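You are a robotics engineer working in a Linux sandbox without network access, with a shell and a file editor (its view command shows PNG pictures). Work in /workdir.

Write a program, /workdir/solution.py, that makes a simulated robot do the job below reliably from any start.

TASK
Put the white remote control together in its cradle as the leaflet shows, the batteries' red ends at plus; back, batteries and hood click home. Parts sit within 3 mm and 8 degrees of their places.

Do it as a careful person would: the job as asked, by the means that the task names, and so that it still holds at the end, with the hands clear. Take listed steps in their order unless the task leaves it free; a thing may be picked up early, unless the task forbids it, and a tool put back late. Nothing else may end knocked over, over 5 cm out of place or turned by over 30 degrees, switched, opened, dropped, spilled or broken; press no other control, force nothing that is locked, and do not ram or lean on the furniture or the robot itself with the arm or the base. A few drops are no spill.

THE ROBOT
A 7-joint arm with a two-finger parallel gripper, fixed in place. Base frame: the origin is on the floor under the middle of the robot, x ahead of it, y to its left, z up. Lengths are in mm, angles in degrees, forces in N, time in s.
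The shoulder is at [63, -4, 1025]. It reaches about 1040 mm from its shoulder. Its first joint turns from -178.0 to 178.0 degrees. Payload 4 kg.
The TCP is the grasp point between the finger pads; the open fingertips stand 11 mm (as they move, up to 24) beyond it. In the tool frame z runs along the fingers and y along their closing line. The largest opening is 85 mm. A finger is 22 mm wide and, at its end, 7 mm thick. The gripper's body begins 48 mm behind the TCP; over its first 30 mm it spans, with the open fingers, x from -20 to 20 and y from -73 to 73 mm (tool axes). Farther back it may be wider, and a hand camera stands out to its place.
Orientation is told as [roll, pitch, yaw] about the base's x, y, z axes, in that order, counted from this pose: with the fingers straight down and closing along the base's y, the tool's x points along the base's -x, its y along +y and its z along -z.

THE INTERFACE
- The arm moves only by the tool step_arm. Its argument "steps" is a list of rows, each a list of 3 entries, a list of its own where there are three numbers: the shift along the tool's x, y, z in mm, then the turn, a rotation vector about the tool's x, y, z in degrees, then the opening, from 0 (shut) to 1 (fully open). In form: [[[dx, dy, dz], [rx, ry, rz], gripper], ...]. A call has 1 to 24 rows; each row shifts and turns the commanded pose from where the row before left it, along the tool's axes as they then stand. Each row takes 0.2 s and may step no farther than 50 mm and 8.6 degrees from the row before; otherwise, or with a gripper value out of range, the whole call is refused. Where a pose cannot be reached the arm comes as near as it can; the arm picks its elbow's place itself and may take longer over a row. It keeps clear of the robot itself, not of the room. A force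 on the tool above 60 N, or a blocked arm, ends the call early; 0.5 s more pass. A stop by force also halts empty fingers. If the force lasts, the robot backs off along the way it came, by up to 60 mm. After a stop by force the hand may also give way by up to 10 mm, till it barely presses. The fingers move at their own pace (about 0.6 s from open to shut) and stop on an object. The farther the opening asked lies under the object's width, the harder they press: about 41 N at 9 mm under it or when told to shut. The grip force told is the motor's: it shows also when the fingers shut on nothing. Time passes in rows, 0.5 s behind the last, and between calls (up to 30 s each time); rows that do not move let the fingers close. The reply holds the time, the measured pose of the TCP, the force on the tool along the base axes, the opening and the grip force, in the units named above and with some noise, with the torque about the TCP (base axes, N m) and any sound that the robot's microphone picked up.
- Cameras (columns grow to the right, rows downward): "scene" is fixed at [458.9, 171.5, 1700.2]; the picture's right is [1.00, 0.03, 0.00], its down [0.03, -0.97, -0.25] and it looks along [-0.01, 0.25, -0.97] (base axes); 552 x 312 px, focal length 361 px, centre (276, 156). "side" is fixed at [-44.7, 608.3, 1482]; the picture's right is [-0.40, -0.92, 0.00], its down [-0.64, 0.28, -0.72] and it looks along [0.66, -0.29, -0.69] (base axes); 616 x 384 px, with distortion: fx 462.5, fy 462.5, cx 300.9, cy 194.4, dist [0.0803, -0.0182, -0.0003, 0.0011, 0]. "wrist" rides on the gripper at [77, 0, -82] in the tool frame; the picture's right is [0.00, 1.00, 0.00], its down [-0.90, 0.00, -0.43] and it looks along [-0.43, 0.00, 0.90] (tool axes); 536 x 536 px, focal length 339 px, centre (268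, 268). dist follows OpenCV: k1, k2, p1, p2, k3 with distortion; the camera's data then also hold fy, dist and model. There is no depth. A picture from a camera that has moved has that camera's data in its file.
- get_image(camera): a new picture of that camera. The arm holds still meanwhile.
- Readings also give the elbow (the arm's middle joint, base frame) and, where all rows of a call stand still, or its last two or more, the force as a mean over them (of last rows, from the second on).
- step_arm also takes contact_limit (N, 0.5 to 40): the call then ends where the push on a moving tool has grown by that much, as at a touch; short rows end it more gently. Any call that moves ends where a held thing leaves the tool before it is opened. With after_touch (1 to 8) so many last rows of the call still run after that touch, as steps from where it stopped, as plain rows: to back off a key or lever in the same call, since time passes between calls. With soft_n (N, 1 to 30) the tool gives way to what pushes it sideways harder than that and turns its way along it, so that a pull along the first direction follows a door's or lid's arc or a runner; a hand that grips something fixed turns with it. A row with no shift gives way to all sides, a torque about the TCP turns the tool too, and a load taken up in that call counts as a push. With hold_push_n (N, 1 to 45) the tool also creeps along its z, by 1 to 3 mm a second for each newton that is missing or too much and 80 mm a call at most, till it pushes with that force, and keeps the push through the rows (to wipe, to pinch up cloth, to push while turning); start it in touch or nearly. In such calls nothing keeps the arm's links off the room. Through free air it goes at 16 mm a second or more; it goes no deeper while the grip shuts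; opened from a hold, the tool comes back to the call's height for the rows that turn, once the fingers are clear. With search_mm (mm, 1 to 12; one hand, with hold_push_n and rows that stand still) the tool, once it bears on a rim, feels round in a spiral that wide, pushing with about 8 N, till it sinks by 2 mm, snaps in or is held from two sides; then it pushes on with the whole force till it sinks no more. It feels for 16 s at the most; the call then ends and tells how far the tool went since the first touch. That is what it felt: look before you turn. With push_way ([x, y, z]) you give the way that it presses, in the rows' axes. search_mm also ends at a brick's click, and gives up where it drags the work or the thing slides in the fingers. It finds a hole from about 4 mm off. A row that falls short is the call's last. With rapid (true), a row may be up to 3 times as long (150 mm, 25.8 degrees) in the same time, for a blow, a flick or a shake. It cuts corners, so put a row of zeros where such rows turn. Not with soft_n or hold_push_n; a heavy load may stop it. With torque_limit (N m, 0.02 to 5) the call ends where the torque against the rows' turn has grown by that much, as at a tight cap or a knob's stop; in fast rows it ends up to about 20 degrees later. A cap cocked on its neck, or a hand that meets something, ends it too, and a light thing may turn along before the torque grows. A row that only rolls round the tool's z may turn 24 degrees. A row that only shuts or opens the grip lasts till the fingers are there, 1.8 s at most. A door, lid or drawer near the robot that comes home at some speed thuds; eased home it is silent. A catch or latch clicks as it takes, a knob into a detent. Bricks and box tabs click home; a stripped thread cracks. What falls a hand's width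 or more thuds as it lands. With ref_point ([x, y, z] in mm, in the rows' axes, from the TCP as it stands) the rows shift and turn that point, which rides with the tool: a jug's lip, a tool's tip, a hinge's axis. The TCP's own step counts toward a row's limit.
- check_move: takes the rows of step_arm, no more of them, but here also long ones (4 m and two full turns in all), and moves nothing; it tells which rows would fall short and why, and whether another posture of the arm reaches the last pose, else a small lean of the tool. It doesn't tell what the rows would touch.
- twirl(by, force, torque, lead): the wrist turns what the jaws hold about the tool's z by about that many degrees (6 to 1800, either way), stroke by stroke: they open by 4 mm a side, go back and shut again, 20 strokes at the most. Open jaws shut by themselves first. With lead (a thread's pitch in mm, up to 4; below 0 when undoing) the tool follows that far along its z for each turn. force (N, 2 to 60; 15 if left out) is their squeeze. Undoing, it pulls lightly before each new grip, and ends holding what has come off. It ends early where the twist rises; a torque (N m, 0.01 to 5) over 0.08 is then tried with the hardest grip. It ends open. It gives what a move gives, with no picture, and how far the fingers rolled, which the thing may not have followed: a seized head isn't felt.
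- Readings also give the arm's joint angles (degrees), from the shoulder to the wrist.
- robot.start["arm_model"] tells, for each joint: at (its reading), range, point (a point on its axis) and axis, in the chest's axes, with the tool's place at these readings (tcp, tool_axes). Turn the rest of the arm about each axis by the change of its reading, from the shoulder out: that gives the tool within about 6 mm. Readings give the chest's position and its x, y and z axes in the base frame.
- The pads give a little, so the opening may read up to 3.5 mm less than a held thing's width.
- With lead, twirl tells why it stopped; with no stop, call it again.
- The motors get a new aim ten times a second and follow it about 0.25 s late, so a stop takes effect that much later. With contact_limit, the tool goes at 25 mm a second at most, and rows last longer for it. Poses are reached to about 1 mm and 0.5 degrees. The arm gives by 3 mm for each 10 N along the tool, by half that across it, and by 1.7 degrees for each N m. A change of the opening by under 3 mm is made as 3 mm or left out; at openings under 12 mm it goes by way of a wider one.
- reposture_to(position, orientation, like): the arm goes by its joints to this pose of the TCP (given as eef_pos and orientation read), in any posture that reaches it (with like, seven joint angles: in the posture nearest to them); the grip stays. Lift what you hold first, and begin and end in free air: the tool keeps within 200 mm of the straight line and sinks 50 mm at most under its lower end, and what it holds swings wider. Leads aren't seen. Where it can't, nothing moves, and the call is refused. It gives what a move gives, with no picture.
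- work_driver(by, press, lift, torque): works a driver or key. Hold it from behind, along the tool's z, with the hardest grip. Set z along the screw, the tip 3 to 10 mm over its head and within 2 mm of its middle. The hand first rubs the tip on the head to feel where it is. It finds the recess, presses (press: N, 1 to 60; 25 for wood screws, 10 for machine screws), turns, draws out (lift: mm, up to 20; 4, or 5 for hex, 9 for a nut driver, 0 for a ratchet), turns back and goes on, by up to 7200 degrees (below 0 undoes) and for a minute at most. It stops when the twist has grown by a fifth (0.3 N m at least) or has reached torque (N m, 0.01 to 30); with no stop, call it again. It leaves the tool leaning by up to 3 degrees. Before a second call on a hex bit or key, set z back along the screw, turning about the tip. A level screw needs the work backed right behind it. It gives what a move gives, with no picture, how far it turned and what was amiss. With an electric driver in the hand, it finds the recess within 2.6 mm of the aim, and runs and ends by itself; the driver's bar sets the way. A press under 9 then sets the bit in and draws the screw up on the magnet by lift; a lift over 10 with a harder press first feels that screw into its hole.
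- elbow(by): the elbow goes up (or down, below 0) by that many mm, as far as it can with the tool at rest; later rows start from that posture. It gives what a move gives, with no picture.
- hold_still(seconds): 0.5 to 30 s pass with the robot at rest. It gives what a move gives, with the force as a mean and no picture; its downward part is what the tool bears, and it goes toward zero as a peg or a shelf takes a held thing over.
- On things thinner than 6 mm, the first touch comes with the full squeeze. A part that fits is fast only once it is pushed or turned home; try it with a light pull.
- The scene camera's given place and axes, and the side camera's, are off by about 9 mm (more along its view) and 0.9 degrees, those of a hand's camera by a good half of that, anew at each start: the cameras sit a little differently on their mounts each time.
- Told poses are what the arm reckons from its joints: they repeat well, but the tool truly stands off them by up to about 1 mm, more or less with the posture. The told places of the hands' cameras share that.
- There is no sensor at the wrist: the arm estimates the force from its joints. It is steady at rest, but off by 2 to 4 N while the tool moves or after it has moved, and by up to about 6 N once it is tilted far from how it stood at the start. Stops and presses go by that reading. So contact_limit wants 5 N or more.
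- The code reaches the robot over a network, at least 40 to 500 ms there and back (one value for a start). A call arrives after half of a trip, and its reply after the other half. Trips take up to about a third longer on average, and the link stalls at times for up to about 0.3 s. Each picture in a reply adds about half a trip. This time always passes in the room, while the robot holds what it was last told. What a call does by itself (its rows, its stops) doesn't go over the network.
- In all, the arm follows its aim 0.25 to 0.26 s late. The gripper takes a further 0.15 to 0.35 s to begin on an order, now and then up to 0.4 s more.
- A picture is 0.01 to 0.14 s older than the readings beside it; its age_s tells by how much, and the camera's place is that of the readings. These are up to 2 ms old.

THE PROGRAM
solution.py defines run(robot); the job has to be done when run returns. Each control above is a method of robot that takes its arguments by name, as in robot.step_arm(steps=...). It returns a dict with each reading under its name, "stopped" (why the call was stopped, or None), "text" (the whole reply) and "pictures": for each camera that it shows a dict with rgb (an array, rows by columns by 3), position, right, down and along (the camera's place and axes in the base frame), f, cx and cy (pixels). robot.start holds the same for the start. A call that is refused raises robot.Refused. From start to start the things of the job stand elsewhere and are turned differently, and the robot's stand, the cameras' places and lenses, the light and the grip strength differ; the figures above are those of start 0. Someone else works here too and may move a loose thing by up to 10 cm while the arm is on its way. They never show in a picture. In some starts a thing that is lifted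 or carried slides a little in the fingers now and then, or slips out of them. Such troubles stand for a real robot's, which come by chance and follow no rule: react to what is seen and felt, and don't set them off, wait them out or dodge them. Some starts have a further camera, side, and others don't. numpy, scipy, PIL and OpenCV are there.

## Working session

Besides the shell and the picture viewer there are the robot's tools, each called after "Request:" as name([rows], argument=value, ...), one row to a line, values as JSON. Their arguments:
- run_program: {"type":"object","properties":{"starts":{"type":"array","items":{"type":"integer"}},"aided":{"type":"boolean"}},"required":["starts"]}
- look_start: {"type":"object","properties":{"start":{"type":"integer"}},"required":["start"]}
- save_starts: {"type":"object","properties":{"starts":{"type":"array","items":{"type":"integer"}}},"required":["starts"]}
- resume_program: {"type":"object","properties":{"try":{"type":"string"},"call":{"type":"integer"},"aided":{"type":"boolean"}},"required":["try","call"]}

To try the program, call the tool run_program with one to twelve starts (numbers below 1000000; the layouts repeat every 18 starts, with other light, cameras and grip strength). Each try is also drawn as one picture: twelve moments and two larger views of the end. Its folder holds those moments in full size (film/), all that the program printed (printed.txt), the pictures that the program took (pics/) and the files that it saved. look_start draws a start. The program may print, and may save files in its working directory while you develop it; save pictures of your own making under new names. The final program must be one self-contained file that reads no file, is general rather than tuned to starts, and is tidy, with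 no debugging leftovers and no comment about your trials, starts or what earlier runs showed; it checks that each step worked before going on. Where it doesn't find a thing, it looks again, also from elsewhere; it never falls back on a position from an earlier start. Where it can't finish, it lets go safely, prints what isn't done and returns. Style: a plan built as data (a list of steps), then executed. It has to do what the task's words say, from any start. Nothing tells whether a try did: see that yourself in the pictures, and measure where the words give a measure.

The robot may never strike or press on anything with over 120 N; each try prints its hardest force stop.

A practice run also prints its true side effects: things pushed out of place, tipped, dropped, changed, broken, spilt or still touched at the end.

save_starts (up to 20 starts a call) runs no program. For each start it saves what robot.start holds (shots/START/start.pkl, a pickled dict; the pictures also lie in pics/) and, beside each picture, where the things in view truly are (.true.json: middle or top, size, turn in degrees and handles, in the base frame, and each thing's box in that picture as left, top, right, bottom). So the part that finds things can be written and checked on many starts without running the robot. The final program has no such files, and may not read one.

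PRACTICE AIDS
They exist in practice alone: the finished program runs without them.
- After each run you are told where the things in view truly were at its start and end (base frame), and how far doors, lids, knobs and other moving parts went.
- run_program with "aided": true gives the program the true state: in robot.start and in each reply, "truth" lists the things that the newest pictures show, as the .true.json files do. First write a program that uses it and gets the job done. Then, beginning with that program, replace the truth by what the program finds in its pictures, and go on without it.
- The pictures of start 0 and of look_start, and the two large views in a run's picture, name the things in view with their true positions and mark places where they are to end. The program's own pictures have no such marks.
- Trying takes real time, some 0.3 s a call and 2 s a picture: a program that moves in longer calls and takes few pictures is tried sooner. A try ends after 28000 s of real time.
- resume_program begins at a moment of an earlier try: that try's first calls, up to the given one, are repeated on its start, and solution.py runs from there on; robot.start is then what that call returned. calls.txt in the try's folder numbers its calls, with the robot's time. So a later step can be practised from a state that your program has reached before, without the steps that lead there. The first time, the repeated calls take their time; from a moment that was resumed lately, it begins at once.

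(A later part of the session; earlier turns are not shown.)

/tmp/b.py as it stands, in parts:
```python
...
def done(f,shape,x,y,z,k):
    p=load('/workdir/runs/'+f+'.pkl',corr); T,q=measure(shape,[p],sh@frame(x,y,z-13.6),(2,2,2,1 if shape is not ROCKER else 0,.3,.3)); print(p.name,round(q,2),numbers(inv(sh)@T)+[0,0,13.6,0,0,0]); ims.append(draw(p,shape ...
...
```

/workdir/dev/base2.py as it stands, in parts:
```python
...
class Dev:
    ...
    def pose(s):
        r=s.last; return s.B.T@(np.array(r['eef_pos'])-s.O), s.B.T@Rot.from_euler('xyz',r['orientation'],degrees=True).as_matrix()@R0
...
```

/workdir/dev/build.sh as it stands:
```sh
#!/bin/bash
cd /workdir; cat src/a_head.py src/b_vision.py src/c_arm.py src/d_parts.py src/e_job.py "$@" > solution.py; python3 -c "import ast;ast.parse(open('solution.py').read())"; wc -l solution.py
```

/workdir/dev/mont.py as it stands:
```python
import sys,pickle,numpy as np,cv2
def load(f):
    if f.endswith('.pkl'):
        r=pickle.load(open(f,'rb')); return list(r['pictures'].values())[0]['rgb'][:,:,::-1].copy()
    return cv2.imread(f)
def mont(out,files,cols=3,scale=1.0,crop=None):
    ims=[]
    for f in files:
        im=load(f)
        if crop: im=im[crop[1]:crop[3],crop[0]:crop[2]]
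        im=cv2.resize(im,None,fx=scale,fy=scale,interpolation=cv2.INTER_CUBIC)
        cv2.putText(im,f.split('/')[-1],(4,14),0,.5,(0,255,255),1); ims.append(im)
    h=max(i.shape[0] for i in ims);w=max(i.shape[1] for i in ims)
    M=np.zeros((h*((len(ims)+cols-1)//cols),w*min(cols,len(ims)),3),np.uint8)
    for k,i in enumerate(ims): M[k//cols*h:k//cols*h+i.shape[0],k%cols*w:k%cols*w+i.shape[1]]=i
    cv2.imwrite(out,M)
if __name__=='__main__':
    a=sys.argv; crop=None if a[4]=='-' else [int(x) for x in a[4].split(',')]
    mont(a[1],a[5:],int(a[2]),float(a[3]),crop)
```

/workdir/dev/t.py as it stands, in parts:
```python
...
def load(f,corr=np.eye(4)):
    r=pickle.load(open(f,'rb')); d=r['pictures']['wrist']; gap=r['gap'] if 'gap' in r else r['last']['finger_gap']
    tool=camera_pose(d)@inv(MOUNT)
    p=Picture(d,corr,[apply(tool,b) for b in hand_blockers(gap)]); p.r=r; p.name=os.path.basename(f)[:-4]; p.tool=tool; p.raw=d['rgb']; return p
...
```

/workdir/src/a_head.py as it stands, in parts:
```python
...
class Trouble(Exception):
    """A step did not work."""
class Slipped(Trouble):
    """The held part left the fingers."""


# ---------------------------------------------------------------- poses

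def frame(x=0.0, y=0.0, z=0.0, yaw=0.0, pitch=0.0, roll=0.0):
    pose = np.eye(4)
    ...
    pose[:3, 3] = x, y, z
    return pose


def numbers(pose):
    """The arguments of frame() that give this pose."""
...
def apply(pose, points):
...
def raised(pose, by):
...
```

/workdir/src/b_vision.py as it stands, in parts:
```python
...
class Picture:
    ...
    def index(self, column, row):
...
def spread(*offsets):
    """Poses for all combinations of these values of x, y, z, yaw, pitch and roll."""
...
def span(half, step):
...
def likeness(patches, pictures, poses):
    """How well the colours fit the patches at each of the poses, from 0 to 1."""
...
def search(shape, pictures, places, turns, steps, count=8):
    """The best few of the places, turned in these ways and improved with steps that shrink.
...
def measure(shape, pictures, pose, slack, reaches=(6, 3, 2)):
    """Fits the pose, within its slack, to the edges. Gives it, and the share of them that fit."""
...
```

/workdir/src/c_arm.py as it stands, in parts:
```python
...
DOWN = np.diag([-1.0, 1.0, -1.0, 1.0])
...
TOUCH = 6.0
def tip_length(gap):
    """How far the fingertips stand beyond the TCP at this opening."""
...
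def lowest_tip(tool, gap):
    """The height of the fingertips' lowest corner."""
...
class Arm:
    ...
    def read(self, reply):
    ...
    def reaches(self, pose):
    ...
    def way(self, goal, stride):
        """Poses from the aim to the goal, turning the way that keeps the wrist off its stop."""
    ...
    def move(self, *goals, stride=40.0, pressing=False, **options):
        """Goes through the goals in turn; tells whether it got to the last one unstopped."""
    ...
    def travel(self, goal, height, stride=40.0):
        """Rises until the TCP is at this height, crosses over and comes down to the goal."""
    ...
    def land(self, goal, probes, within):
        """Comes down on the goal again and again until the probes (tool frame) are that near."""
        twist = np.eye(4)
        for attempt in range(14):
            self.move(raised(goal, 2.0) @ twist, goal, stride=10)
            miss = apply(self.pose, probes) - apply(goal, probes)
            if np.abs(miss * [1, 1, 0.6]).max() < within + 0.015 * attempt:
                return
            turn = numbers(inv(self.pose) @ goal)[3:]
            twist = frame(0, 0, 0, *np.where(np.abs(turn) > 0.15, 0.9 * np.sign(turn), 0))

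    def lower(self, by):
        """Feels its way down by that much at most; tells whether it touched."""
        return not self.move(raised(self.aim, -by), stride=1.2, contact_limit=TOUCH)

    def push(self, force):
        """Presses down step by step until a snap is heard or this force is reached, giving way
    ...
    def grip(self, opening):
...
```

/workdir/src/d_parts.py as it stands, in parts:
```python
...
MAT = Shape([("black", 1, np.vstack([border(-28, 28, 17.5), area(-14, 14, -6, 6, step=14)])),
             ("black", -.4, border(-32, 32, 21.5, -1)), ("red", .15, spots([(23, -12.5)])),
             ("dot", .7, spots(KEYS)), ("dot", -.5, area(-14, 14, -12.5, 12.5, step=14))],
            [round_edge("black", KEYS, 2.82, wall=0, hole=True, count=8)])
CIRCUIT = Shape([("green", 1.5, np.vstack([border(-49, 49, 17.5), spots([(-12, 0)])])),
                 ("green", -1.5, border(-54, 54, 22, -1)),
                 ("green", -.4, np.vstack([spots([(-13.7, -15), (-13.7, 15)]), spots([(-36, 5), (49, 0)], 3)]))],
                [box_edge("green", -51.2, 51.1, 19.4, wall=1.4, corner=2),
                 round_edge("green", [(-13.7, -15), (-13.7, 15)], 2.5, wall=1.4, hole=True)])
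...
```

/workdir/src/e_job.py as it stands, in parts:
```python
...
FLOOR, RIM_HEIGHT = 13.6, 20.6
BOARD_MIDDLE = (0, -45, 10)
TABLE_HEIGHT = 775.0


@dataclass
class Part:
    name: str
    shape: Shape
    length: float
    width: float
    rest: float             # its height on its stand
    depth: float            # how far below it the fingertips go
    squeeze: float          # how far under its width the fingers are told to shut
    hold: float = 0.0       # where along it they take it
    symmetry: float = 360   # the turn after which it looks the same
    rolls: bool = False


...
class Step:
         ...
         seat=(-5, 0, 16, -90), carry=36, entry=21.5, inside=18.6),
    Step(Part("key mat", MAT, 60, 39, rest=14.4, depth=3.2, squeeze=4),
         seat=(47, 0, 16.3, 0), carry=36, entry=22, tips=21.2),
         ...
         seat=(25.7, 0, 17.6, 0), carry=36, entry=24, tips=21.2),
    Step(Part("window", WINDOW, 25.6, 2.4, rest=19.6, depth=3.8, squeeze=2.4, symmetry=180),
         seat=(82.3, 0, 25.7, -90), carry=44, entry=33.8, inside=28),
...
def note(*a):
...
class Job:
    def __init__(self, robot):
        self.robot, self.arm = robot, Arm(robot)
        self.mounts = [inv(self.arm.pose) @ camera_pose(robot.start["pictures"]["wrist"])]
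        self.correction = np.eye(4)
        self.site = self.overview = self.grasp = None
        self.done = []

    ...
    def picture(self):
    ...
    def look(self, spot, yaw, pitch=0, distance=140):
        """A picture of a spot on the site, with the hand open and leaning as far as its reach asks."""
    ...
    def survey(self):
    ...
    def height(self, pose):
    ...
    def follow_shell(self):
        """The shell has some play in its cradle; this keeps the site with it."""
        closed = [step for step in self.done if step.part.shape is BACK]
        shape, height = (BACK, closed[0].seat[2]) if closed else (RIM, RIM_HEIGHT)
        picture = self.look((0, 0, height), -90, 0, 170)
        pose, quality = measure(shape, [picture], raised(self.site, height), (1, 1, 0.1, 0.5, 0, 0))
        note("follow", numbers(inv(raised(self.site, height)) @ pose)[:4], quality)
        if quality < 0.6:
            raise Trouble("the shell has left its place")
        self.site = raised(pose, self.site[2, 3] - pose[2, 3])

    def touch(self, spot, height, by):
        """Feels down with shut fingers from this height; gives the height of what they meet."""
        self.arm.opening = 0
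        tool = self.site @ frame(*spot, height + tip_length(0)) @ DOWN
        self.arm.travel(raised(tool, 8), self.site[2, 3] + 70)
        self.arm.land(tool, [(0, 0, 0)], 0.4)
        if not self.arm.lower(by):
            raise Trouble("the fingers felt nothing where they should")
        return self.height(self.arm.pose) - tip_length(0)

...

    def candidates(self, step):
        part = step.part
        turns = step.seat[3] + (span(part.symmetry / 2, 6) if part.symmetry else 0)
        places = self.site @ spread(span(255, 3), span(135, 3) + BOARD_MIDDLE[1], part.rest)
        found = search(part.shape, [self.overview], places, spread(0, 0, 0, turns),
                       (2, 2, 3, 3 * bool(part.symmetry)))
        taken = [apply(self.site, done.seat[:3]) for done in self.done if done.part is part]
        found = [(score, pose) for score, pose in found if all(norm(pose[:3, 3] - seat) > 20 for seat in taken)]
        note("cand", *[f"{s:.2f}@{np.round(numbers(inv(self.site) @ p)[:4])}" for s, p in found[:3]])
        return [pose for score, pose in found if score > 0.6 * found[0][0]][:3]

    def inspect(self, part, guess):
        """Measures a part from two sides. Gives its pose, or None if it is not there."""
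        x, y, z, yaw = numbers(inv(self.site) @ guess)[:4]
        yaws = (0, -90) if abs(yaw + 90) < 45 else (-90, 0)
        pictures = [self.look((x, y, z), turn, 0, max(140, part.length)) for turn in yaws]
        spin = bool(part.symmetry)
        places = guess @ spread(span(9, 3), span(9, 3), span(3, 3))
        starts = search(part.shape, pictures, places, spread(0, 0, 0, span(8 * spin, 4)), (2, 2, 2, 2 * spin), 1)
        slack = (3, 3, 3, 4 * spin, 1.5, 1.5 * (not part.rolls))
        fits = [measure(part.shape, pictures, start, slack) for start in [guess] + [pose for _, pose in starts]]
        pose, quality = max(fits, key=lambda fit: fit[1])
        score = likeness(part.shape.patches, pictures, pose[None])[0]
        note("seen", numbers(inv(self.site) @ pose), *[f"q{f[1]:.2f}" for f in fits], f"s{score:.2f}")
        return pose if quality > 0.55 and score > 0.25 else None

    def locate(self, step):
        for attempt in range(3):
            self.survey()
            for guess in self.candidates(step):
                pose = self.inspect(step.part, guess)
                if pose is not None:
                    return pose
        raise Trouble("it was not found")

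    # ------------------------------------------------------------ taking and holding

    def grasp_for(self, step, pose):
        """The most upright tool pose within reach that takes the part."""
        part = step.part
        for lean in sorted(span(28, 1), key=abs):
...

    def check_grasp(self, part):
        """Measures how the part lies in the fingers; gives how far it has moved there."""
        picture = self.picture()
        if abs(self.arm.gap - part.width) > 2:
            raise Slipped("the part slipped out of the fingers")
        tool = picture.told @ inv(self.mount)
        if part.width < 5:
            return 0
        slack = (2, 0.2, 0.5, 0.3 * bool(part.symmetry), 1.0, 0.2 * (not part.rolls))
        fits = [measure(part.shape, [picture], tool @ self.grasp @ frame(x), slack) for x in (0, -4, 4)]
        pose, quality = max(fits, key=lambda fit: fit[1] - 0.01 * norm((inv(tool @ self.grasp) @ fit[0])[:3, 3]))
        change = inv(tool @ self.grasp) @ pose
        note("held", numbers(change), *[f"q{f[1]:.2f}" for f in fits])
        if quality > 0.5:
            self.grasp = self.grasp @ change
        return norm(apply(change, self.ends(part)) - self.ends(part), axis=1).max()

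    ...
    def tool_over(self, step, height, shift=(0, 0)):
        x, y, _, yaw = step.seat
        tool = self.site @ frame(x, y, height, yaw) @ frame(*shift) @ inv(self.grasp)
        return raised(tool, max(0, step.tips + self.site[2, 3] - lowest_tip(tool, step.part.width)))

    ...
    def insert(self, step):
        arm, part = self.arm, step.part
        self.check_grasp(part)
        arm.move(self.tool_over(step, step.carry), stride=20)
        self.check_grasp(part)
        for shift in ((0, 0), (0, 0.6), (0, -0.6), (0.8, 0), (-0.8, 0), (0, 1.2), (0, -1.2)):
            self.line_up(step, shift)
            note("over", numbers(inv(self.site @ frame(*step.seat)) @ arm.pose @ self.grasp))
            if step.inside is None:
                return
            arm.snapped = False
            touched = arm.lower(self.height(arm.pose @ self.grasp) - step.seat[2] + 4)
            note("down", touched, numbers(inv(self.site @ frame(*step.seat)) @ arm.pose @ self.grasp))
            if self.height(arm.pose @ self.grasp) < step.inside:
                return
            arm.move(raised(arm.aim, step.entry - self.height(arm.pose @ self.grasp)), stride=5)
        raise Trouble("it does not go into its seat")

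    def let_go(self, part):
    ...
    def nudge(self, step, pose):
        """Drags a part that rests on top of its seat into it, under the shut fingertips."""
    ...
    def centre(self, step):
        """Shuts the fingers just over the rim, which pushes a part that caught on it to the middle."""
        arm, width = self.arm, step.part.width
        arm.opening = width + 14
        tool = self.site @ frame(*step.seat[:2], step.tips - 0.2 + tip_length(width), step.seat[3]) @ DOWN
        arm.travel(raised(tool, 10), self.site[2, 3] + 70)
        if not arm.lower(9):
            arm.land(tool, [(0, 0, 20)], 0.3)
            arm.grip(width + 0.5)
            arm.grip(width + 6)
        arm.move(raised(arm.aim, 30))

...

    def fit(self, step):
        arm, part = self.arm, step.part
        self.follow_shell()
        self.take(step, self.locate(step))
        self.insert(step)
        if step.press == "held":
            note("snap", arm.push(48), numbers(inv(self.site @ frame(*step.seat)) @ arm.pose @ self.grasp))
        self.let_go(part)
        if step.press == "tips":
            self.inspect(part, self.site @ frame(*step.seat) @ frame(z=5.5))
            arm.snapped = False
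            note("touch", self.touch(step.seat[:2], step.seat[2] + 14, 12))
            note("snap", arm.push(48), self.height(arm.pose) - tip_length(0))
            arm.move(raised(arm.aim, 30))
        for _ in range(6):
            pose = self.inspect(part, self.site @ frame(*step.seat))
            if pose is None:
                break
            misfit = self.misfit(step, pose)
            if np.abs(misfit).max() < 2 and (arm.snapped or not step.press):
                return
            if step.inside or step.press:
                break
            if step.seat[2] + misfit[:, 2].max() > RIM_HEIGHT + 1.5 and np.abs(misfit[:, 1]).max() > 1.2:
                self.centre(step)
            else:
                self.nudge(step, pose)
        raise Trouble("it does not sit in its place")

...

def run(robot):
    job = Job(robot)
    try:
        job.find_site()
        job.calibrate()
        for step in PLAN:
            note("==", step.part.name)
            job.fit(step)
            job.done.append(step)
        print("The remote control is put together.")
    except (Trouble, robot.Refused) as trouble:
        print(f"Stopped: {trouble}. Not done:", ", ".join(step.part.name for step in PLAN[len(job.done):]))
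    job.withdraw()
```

```bash
cd /workdir && ls runs/018_start8/film | head -20; sed -n 136,146p runs/018_start8/calls.txt; python3 dev/mont.py /tmp/m1.png 3 1 - runs/018_start8/p139.pkl runs/018_start8/p144.pkl runs/018_start8/p147.pkl; grep -hE '^\S+ (over|held)' runs/018_start*/log.txt >/dev/null; for s in 2 3 6 7 8 11 12 13 14; do sed -n '/== key mat/,/== window/p' runs/018_start$s/log.txt | grep -E 'over|seen|lean|nudge' | awk -v s=$s '{print s,$0}' | cut -c1-100 | grep -v 'seen \[-1'; done
```

```text
00_0s.png
01_15s.png
02_31s.png
03_48s.png
04_68s.png
05_86s.png
06_98s.png
07_117s.png
08_138s.png
09_166s.png
10_197s.png
11_226s.png
136 207.8 s get_image
137 209.4 s step_arm
138 210.7 s step_arm
139 211.1 s get_image
140 213.2 s step_arm
141 214.7 s step_arm
142 217.8 s step_arm
143 219.2 s step_arm
144 219.5 s get_image
145 222.9 s step_arm
146 224.2 s step_arm
2 [112|137] over [ 0.16 -0.12  7.54  0.1  -0.07 -0.07]
2 [120|148] seen [47.1   0.13 16.53  0.31  0.22  0.14] q1.00 q1.00 s0.71
2 [152|188] over [ 0.15 -0.12  6.01 -0.13  0.25  0.2 ]
2 [160|199] seen [25.92 -0.03 18.2  -0.06  0.38 -0.19] q0.95 q0.95 s0.94
3 [114|165] over [ 0.01  0.23  7.98 -0.13 -0.04  0.07]
3 [122|178] seen [47.04 -0.9  16.32  0.26  0.16  0.06] q1.00 q1.00 s0.79
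3 [137|201] lean 13.00 0
3 [165|238] over [-0.11 -0.07  8.31  0.14  0.13 -0.06]
3 [173|252] seen [25.65  0.21 17.69  0.15  0.29 -0.4 ] q0.93 q0.93 s0.94
6 [119|168] over [-0.21  0.11  8.61  0.03 -0.01  0.06]
6 [127|181] seen [47.26 -0.22 16.26 -0.67 -0.05 -0.  ] q1.00 q1.00 s0.74
6 [157|222] over [ 0.41 -0.    6.08  0.04  0.24  0.01]
6 [165|235] seen [25.48  0.14 17.98  0.09  0.35 -0.8 ] q0.91 q0.91 s0.94
7 [104|135] over [-0.09  0.02  8.28 -0.03 -0.08 -0.12]
7 [112|146] seen [46.94  0.18 16.42 -0.12 -0.13 -0.04] q1.00 q1.00 s0.71
7 [144|185] over [ 0.45  0.07  6.79  0.02  0.1  -0.05]
7 [152|196] seen [25.89  0.32 17.95  0.13  0.2  -0.01] q0.95 q0.95 s0.95
8 [101|152] over [-0.41  0.05  8.8   0.18  0.2   0.32]
8 [109|166] seen [46.3   0.14 16.33  0.22 -0.04 -0.18] q1.00 q1.00 s0.72
8 [139|211] over [ 0.18 -0.19  6.24  0.1   0.08  0.18]
8 [147|224] seen [17.63 -0.46 23.72 16.22  1.3   3.42] q0.25 q0.37 s0.25
11 [110|134] over [ 0.08 -0.1   8.11  0.03 -0.03 -0.07]
11 [118|145] seen [47.21  0.03 16.29 -0.04 -0.01  0.15] q1.00 q1.00 s0.74
11 [155|188] over [-0.13 -0.32  6.98  0.06  0.06  0.09]
11 [163|198] seen [24.44 -2.21 22.95  3.97  5.01  0.54] q0.28 q0.94 s0.87
11 [178|218] seen [25.74 -0.14 17.96  0.98  0.09  0.29] q0.95 q0.95 s0.96
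12 [100|112] over [ 0.13 -0.1   8.12 -0.03  0.13  0.02]
12 [108|121] seen [47.01 -0.11 16.36 -0.25  0.01 -0.21] q1.00 q1.00 s0.77
12 [143|157] over [-0.15  0.3   7.    0.11 -0.06 -0.12]
12 [151|167] seen [25.35 -0.07 18.18  0.12  0.17 -0.17] q0.96 q0.96 s0.97
13 [108|137] over [-0.24  0.11  7.84  0.02 -0.09  0.27]
13 [116|149] seen [46.56  0.04 16.42  0.35 -0.06 -0.12] q1.00 q1.00 s0.74
13 [131|168] lean 23.00 0
13 [154|194] over [0.47 0.01 9.08 0.02 0.07 0.21]
13 [162|206] seen [26.16  0.16 17.96  0.1   0.11 -0.88] q0.93 q0.93 s0.94
14 [122|150] over [-0.01  0.15  8.    0.12 -0.09  0.09]
14 [130|161] seen [47.25  0.04 16.36  0.33  0.03  0.11] q1.00 q1.00 s0.73
14 [165|203] over [ 0.21 -0.01  6.54  0.07  0.29  0.17]
14 [173|214] seen [25.79  0.05 17.76 -0.24 -0.01 -0.34] q0.93 q0.93 s0.96
```

View /tmp/m1.png

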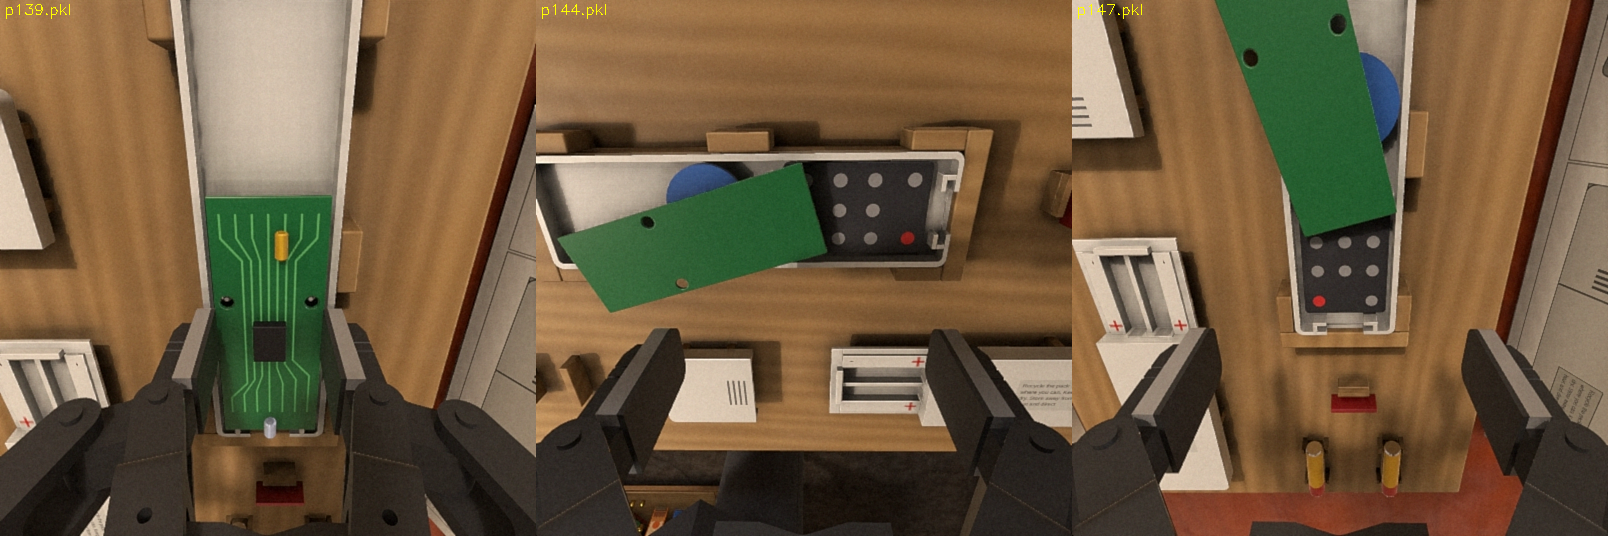

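```bash
cd /workdir && cat > /tmp/s1.py <<'E'
note(numbers(inv(job.site)@arm.pose@DOWN),arm.gap,arm.force,arm.text[-200:])
job.picture()
E
python3 dev/resume.py 018_start8 139 /tmp/s1.py
```

```text
965 solution.py
```

Request:
resume_program(try="018_start8", call=140, aided=true)

```text
start 8: the program ran to its end; ended at 215 s after 2 calls; force stops 0; side effects: none; picture: runs/019_start8/film.png
truly, at the start (base frame, mm): round blue rocker middle [297.0, 495.0, 785.0], turned -45.0 degrees; black key mat middle [357.0, 435.0, 785.0], turned -45.0 degrees; green circuit board middle [392.0, 555.0, 789.0], turned -45.0 degrees; red window middle [622.0, 325.0, 788.0], turned -45.0 degrees; back shell middle [537.0, 262.0, 787.0], turned -45.0 degrees; yellow battery middle [650.0, 262.0, 785.0], turned -45.0 degrees; yellow battery middle [686.0, 297.0, 785.0], turned -45.0 degrees; white battery hood middle [424.0, 368.0, 784.0], turned -45.0 degrees; front shell middle [520.0, 421.0, 791.0], turned -45.0 degrees; thick cradle board middle [488.0, 389.0, 766.0], turned -45.0 degrees
truly, at the end (base frame, mm): round blue rocker middle [513.0, 435.0, 792.0], turned 75.0 degrees; black key mat middle [553.0, 388.0, 787.0], turned -45.0 degrees; green circuit board middle [497.0, 427.0, 797.0], turned -29.0 degrees; red window middle [622.0, 325.0, 788.0], turned -45.0 degrees; back shell middle [537.0, 262.0, 787.0], turned -45.0 degrees; yellow battery middle [650.0, 262.0, 785.0], turned -45.0 degrees; yellow battery middle [686.0, 297.0, 785.0], turned -45.0 degrees; white battery hood middle [424.0, 368.0, 784.0], turned -45.0 degrees; front shell middle [520.0, 421.0, 791.0], turned -45.0 degrees; thick cradle board middle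 [488.0, 389.0, 766.0], turned -45.0 degrees; remote leaflet middle [675.0, 557.0, 873.0], turned -45.0 degrees; frosted bottle middle [797.0, 711.0, 821.0], turned -135.0 degrees; blue bottle cap middle [797.0, 711.0, 898.0], turned -135.0 degrees
truly, parts that move: wipe pack lid turns from 0 (shut) to 150 (open) degrees: -0 at the start, -0 to -0 on the way, -0 at the end
```

```bash
cd /workdir && cut -c1-150 runs/019*/log.txt | grep -vE 'T (yell|back|white|red|thick)'; python3 - <<'E'
exec(open('dev/t.py').read())
r=pickle.load(open('runs/018_start8/p139.pkl','rb')); print(numbers(inv(r['site'])@r['tool']@DOWN), r['gap'], lowest_tip(inv(r['site'])@r['tool'],r['gap']))
E
python3 dev/mont.py /tmp/m1.png 2 1.5 130,150,400,470 runs/018_start8/p139.pkl runs/019_start8/p002.pkl
```

```text
[0|0] [26.    0.32 43.27  0.11  0.4  -0.3 ] 45.20 [-0.8  0.2  0.2] 64.1, 97.1]
elbow: [323.0, 223.1, 1266.0]
joints allow a turn about the tool's z of: [300.0, -100.0]
chest position: [-0.1, 0.1, 1024.9]
chest axes: [[1.0, 0.0, 0.0], [0.0, 1.0, 0.0], [0.0, 0.0, 1.0]]
[2|214]       T round blue rocker [-14.8   5.1  17.9] yaw 120.20 tilt 4 [12.9 21.9]
[2|214]       T black key mat [46.7  0.3 12.9] yaw 0.20 tilt 0 [ 9.9 15.9]
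[2|214]       T green circuit board [-20.4 -11.9  22.9] yaw 16.20 tilt 176 [16.9 28.9]
[2|214]       T front shell [ 0.   0.2 16.9] yaw 0.20 tilt 0 [11.9 21.9]
[2|214] cpu 0.04
[25.93 -0.17 43.27  0.11  0.    0.1 ] 39.2 21.060403557760804
```

View /tmp/m1.png

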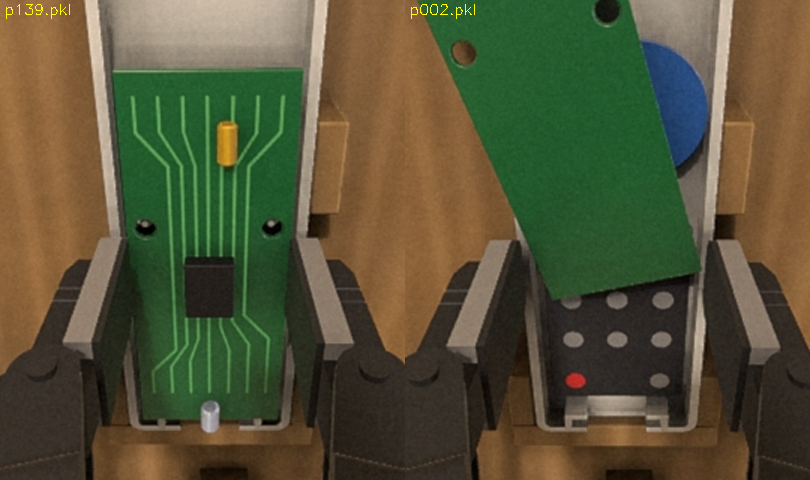

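```bash
cd /workdir && python3 - <<'E'
s=open('src/c_arm.py').read()
s=s.replace('''        return not self.move(raised(self.aim, -by), stride=1.2, contact_limit=TOUCH)
''','''        stopped = not self.move(raised(self.aim, -by), stride=1.2, pressing=True, contact_limit=TOUCH)
        if self.pose[2, 3] - self.aim[2, 3] > 1.6:
            self.move(raised(self.aim, self.pose[2, 3] - self.aim[2, 3]), pressing=True)
            return True
        return stopped
''')
s=s.replace("np.abs(miss * [1, 1, 0.6]).max()","np.abs(miss).max()")
open('src/c_arm.py','w').write(s)
s=open('src/e_job.py').read()
s=s.replace('''    symmetry: float = 360 ''','''    lean: float = 0.0       # the pitch with which they take it; it goes into its seat tilted back by as much
    symmetry: float = 360 ''')
i=s.index('    Step(Part("key mat"'); j=s.index('    Step(Part("window"')
s=s[:i]+'''    Step(Part("key mat", MAT, 60, 39, rest=14.4, depth=3.5, squeeze=4),
         seat=(47, 0, 16.3, 0), carry=36, entry=22, tips=21.2),
    Step(Part("circuit board", CIRCUIT, 102, 39, rest=13.4, depth=3.9, squeeze=5, hold=30, lean=4),
         seat=(25.7, 0, 17.8, 0), carry=36, entry=26, inside=24.5),
'''+s[j:]
s=s.replace("self.site = self.overview = self.grasp = None","self.site = self.overview = self.grasp = self.origin = None")
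s=s.replace('''        if quality < 0.6:
            raise Trouble("the shell has left its place")
        self.site = raised(pose, self.site[2, 3] - pose[2, 3])
''','''        if quality > 0.6:
            self.site = raised(pose, self.site[2, 3] - pose[2, 3])
''')
s=s.replace("        if not self.arm.lower(by):\n","        if not self.arm.lower(by + 6) and not self.arm.snapped:\n")
i=s.index('    def candidates'); j=s.index('    def check_grasp')
s=s[:i]+'''    def candidates(self, step):
        part = step.part
        turns = step.seat[3] + (span(part.symmetry / 2, 6) if part.symmetry else 0)
        places = self.site @ spread(span(255, 3), span(135, 3) + BOARD_MIDDLE[1], part.rest)
        found = search(part.shape, [self.overview], places, spread(0, 0, 0, turns),
                       (2, 2, 3, 3 * bool(part.symmetry)))
        taken = [apply(self.site, done.seat[:3]) for done in self.done if done.part is part]
        found = [(score, pose) for score, pose in found
                 if all(norm((pose[:3, 3] - seat)[:2]) > 8 for seat in taken)]
        note("cand", *[f"{s:.2f}@{np.round(numbers(inv(self.site) @ p)[:4])}" for s, p in found[:3]])
        return [pose for score, pose in found if score > 0.6 * found[0][0]][:3]

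    def inspect(self, part, guess, way=(0, 0, 1)):
        """Measures a part from two sides; it may be far off the guess along this way.
        Gives its pose, or None if it is not there."""
        x, y, z, yaw = numbers(inv(self.site) @ guess)[:4]
        yaws = (0, -90) if abs(yaw + 90) < 45 else (-90, 0)
        pictures = [self.look((x, y, z), turn, 0, max(140, part.length)) for turn in yaws]
        spin = bool(part.symmetry)
        slack = (3, 3, 3, 4 * spin, 2, 2 * (not part.rolls))
        places = np.concatenate([frame(*np.multiply(way, (height - z) / way[2])) @ guess
                                 @ spread(span(9, 3), span(9, 3)) for height in np.arange(2, 44, 3)])
        starts = search(part.shape, pictures, places, spread(0, 0, 0, span(8 * spin, 4)), (2, 2, 2, 2 * spin), 1)
        fits = [measure(part.shape, pictures, start, slack) for start in [guess] + [pose for _, pose in starts]]
        pose, quality = max(fits, key=lambda fit: fit[1])
        score = likeness(part.shape.patches, pictures, pose[None])[0]
        note("seen", numbers(inv(self.site) @ pose), *[f"q{f[1]:.2f}" for f in fits], f"s{score:.2f}")
        return pose if quality > 0.55 and score > 0.25 else None

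    def locate(self, step, guess):
        pose = None if guess is None else self.inspect(step.part, guess)
        if pose is not None:
            return pose
        for attempt in range(2):
            self.survey()
            for guess in self.candidates(step):
                pose = self.inspect(step.part, guess, (guess - self.overview.camera)[:3, 3])
                if pose is not None:
                    return pose
        raise Lost("it was not found")

    # ------------------------------------------------------------ taking and holding

    def grasp_for(self, step, pose):
        """The most upright tool pose within reach that takes the part."""
        part = step.part
        for lean in sorted(span(24, 1), key=abs):
            leans = [(lean, 0), (0, lean)] if part.rolls else [(part.lean + lean, 0)]
            for pitch, roll in leans:
                depth = part.depth - 0.45 * 11 * abs(np.sin(np.radians(pitch)))
                tool = pose @ frame(part.hold, 0, -depth, 0, pitch, roll) @ DOWN @ frame(z=-tip_length(part.width))
                if self.arm.reaches(tool) and self.arm.reaches(raised(tool, step.carry - part.rest)):
                    note("lean", pitch, roll) if lean else 0
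                    return tool, pose @ frame(roll=roll)
        raise Lost("it lies out of reach")

    def take(self, step, pose):
        arm, part = self.arm, step.part
        tool, pose = self.grasp_for(step, pose)
        lift = max(step.carry - self.height(pose), 12)
        arm.opening = part.width + 10
        arm.travel(raised(tool, part.depth + 8), tool[2, 3] + lift)
        if arm.lower(part.depth + 6):
            raise Trouble("the fingers met something on their way down")
        arm.land(tool, [(0, 0, 20)], 0.22)
        arm.grip(part.width - part.squeeze)
        note("grip", numbers(inv(tool @ DOWN) @ arm.pose @ DOWN), arm.gap)
        if abs(arm.gap - part.width) > 1.5:
            raise Trouble("the fingers did not close on it")
        x, _, z, _, pitch, _ = numbers(inv(arm.pose @ DOWN) @ pose)
        self.grasp, self.origin, arm.snapped = DOWN @ frame(x, 0, z, 0, pitch), pose, False
        arm.move(raised(arm.aim, lift), stride=12)

'''+s[j:]
s=s.replace("        if abs(self.arm.gap - part.width) > 2:\n            raise Slipped","        if abs(self.arm.gap - part.width) > 1.5:\n            raise Slipped")
s=s.replace('''        tool = self.site @ frame(x, y, height, yaw) @ frame(*shift) @ inv(self.grasp)''','''        tool = self.site @ frame(x, y, height, yaw) @ frame(*shift, pitch=-step.part.lean) @ inv(self.grasp)''')
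s=s.replace('''            arm.snapped = False
            touched = arm.lower(self.height(arm.pose @ self.grasp) - step.seat[2] + 4)''','''            touched = arm.lower(self.height(arm.pose @ self.grasp) - step.seat[2] + 4)''')
i=s.index('    def fit(self')
s=s[:i]+'''    def transfer(self, step, pose):
        self.take(step, pose)
        self.insert(step)
        if step.press == "held":
            note("snap", self.arm.push(FIRM), numbers(inv(self.site @ frame(*step.seat)) @ self.arm.pose @ self.grasp))
        self.let_go(step.part)

    def press_home(self, step, pose):
        x, y, z = numbers(inv(self.site) @ pose)[:3]
        note("touch", self.touch((x + step.part.hold, y), z + 9, 12))
        note("snap", self.arm.push(FIRM), self.height(self.arm.pose) - tip_length(0))
        self.arm.move(raised(self.arm.aim, 30))

    def fit(self, step):
        """Looks at the part and does what is still to be done with it, until it sits."""
        guess, self.arm.snapped = None, False
        self.follow_shell()
        for _ in range(10):
            try:
                pose = self.locate(step, guess)
                guess = self.site @ frame(*step.seat)
                misfit = self.misfit(step, pose)
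                aside, above = np.abs(misfit[:, :2]).max(), misfit[:, 2].max()
                if aside < 2.5 and above < 2.5 and (self.arm.snapped or not step.press):
                    return
                if step.press and aside < 2.5 and above < (8 if step.press == "tips" else 3):
                    self.press_home(step, pose)
                elif step.part.width == 39 and aside < 6:
                    if step.seat[2] + above > RIM_HEIGHT + 1.5 and np.abs(misfit[:, 1]).max() > 1.2:
                        self.centre(step)
                    else:
                        self.nudge(step, pose)
                else:
                    self.transfer(step, pose)
            except Lost:
                raise
            except Trouble as trouble:
                print(f"{step.part.name}: {trouble}; looking again")
                note("TROUBLE", trouble)
                if isinstance(trouble, Slipped):
                    self.grasp = None
                self.withdraw()
                guess = None
        raise Lost("it does not sit in its place")

    def withdraw(self):
        """Puts back what the fingers hold, and lifts them clear."""
        arm = self.arm
        if self.grasp is not None:
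            arm.travel(raised(self.origin @ inv(self.grasp), 4), self.site[2, 3] + 75, stride=20)
            arm.lower(12)
            self.grasp = None
        arm.grip(arm.gap + 8)
        arm.move(raised(arm.aim, 40), stride=15)


'''+s[s.index('def run(robot)'):]
s=s.replace("step.tips - 0.2 + tip_length(width)","RIM_HEIGHT + 0.4 + tip_length(width)")
s=s.replace("TABLE_HEIGHT = 775.0\n","TABLE_HEIGHT = 775.0\nFIRM = 48.0\n")
open('src/e_job.py','w').write(s)
s=open('src/a_head.py').read()
s=s.replace('''    """The held part left the fingers."""
''','''    """The held part left the fingers."""


class Lost(Trouble):
    """There is no use in trying again."""
''')
open('src/a_head.py','w').write(s)
E
cat > dev/sum.sh <<'E'
#!/bin/bash
# summary of a run: dev/sum.sh 020
cd /workdir/runs
for d in $(ls -d $1_start* | sort -V); do echo "--- $d $(tail -n1 $d/printed.txt | cut -c1-70)"; awk '/== /{p=$3} /TROUBLE|nudged|   !/ && !/heard: snap/{print "  ",p,substr($0,1,130)} /held/{s=$0; gsub(/.*held \[|\].*/,"",s); n=split(s,a," "); if (a[1]^2+a[3]^2>1||a[5]^2>2.3) print "  ",p,substr($0,1,100)}' $d/log.txt; done
E
chmod +x dev/sum.sh; dev/build.sh dev/debug.py
```

```text
989 solution.py
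```

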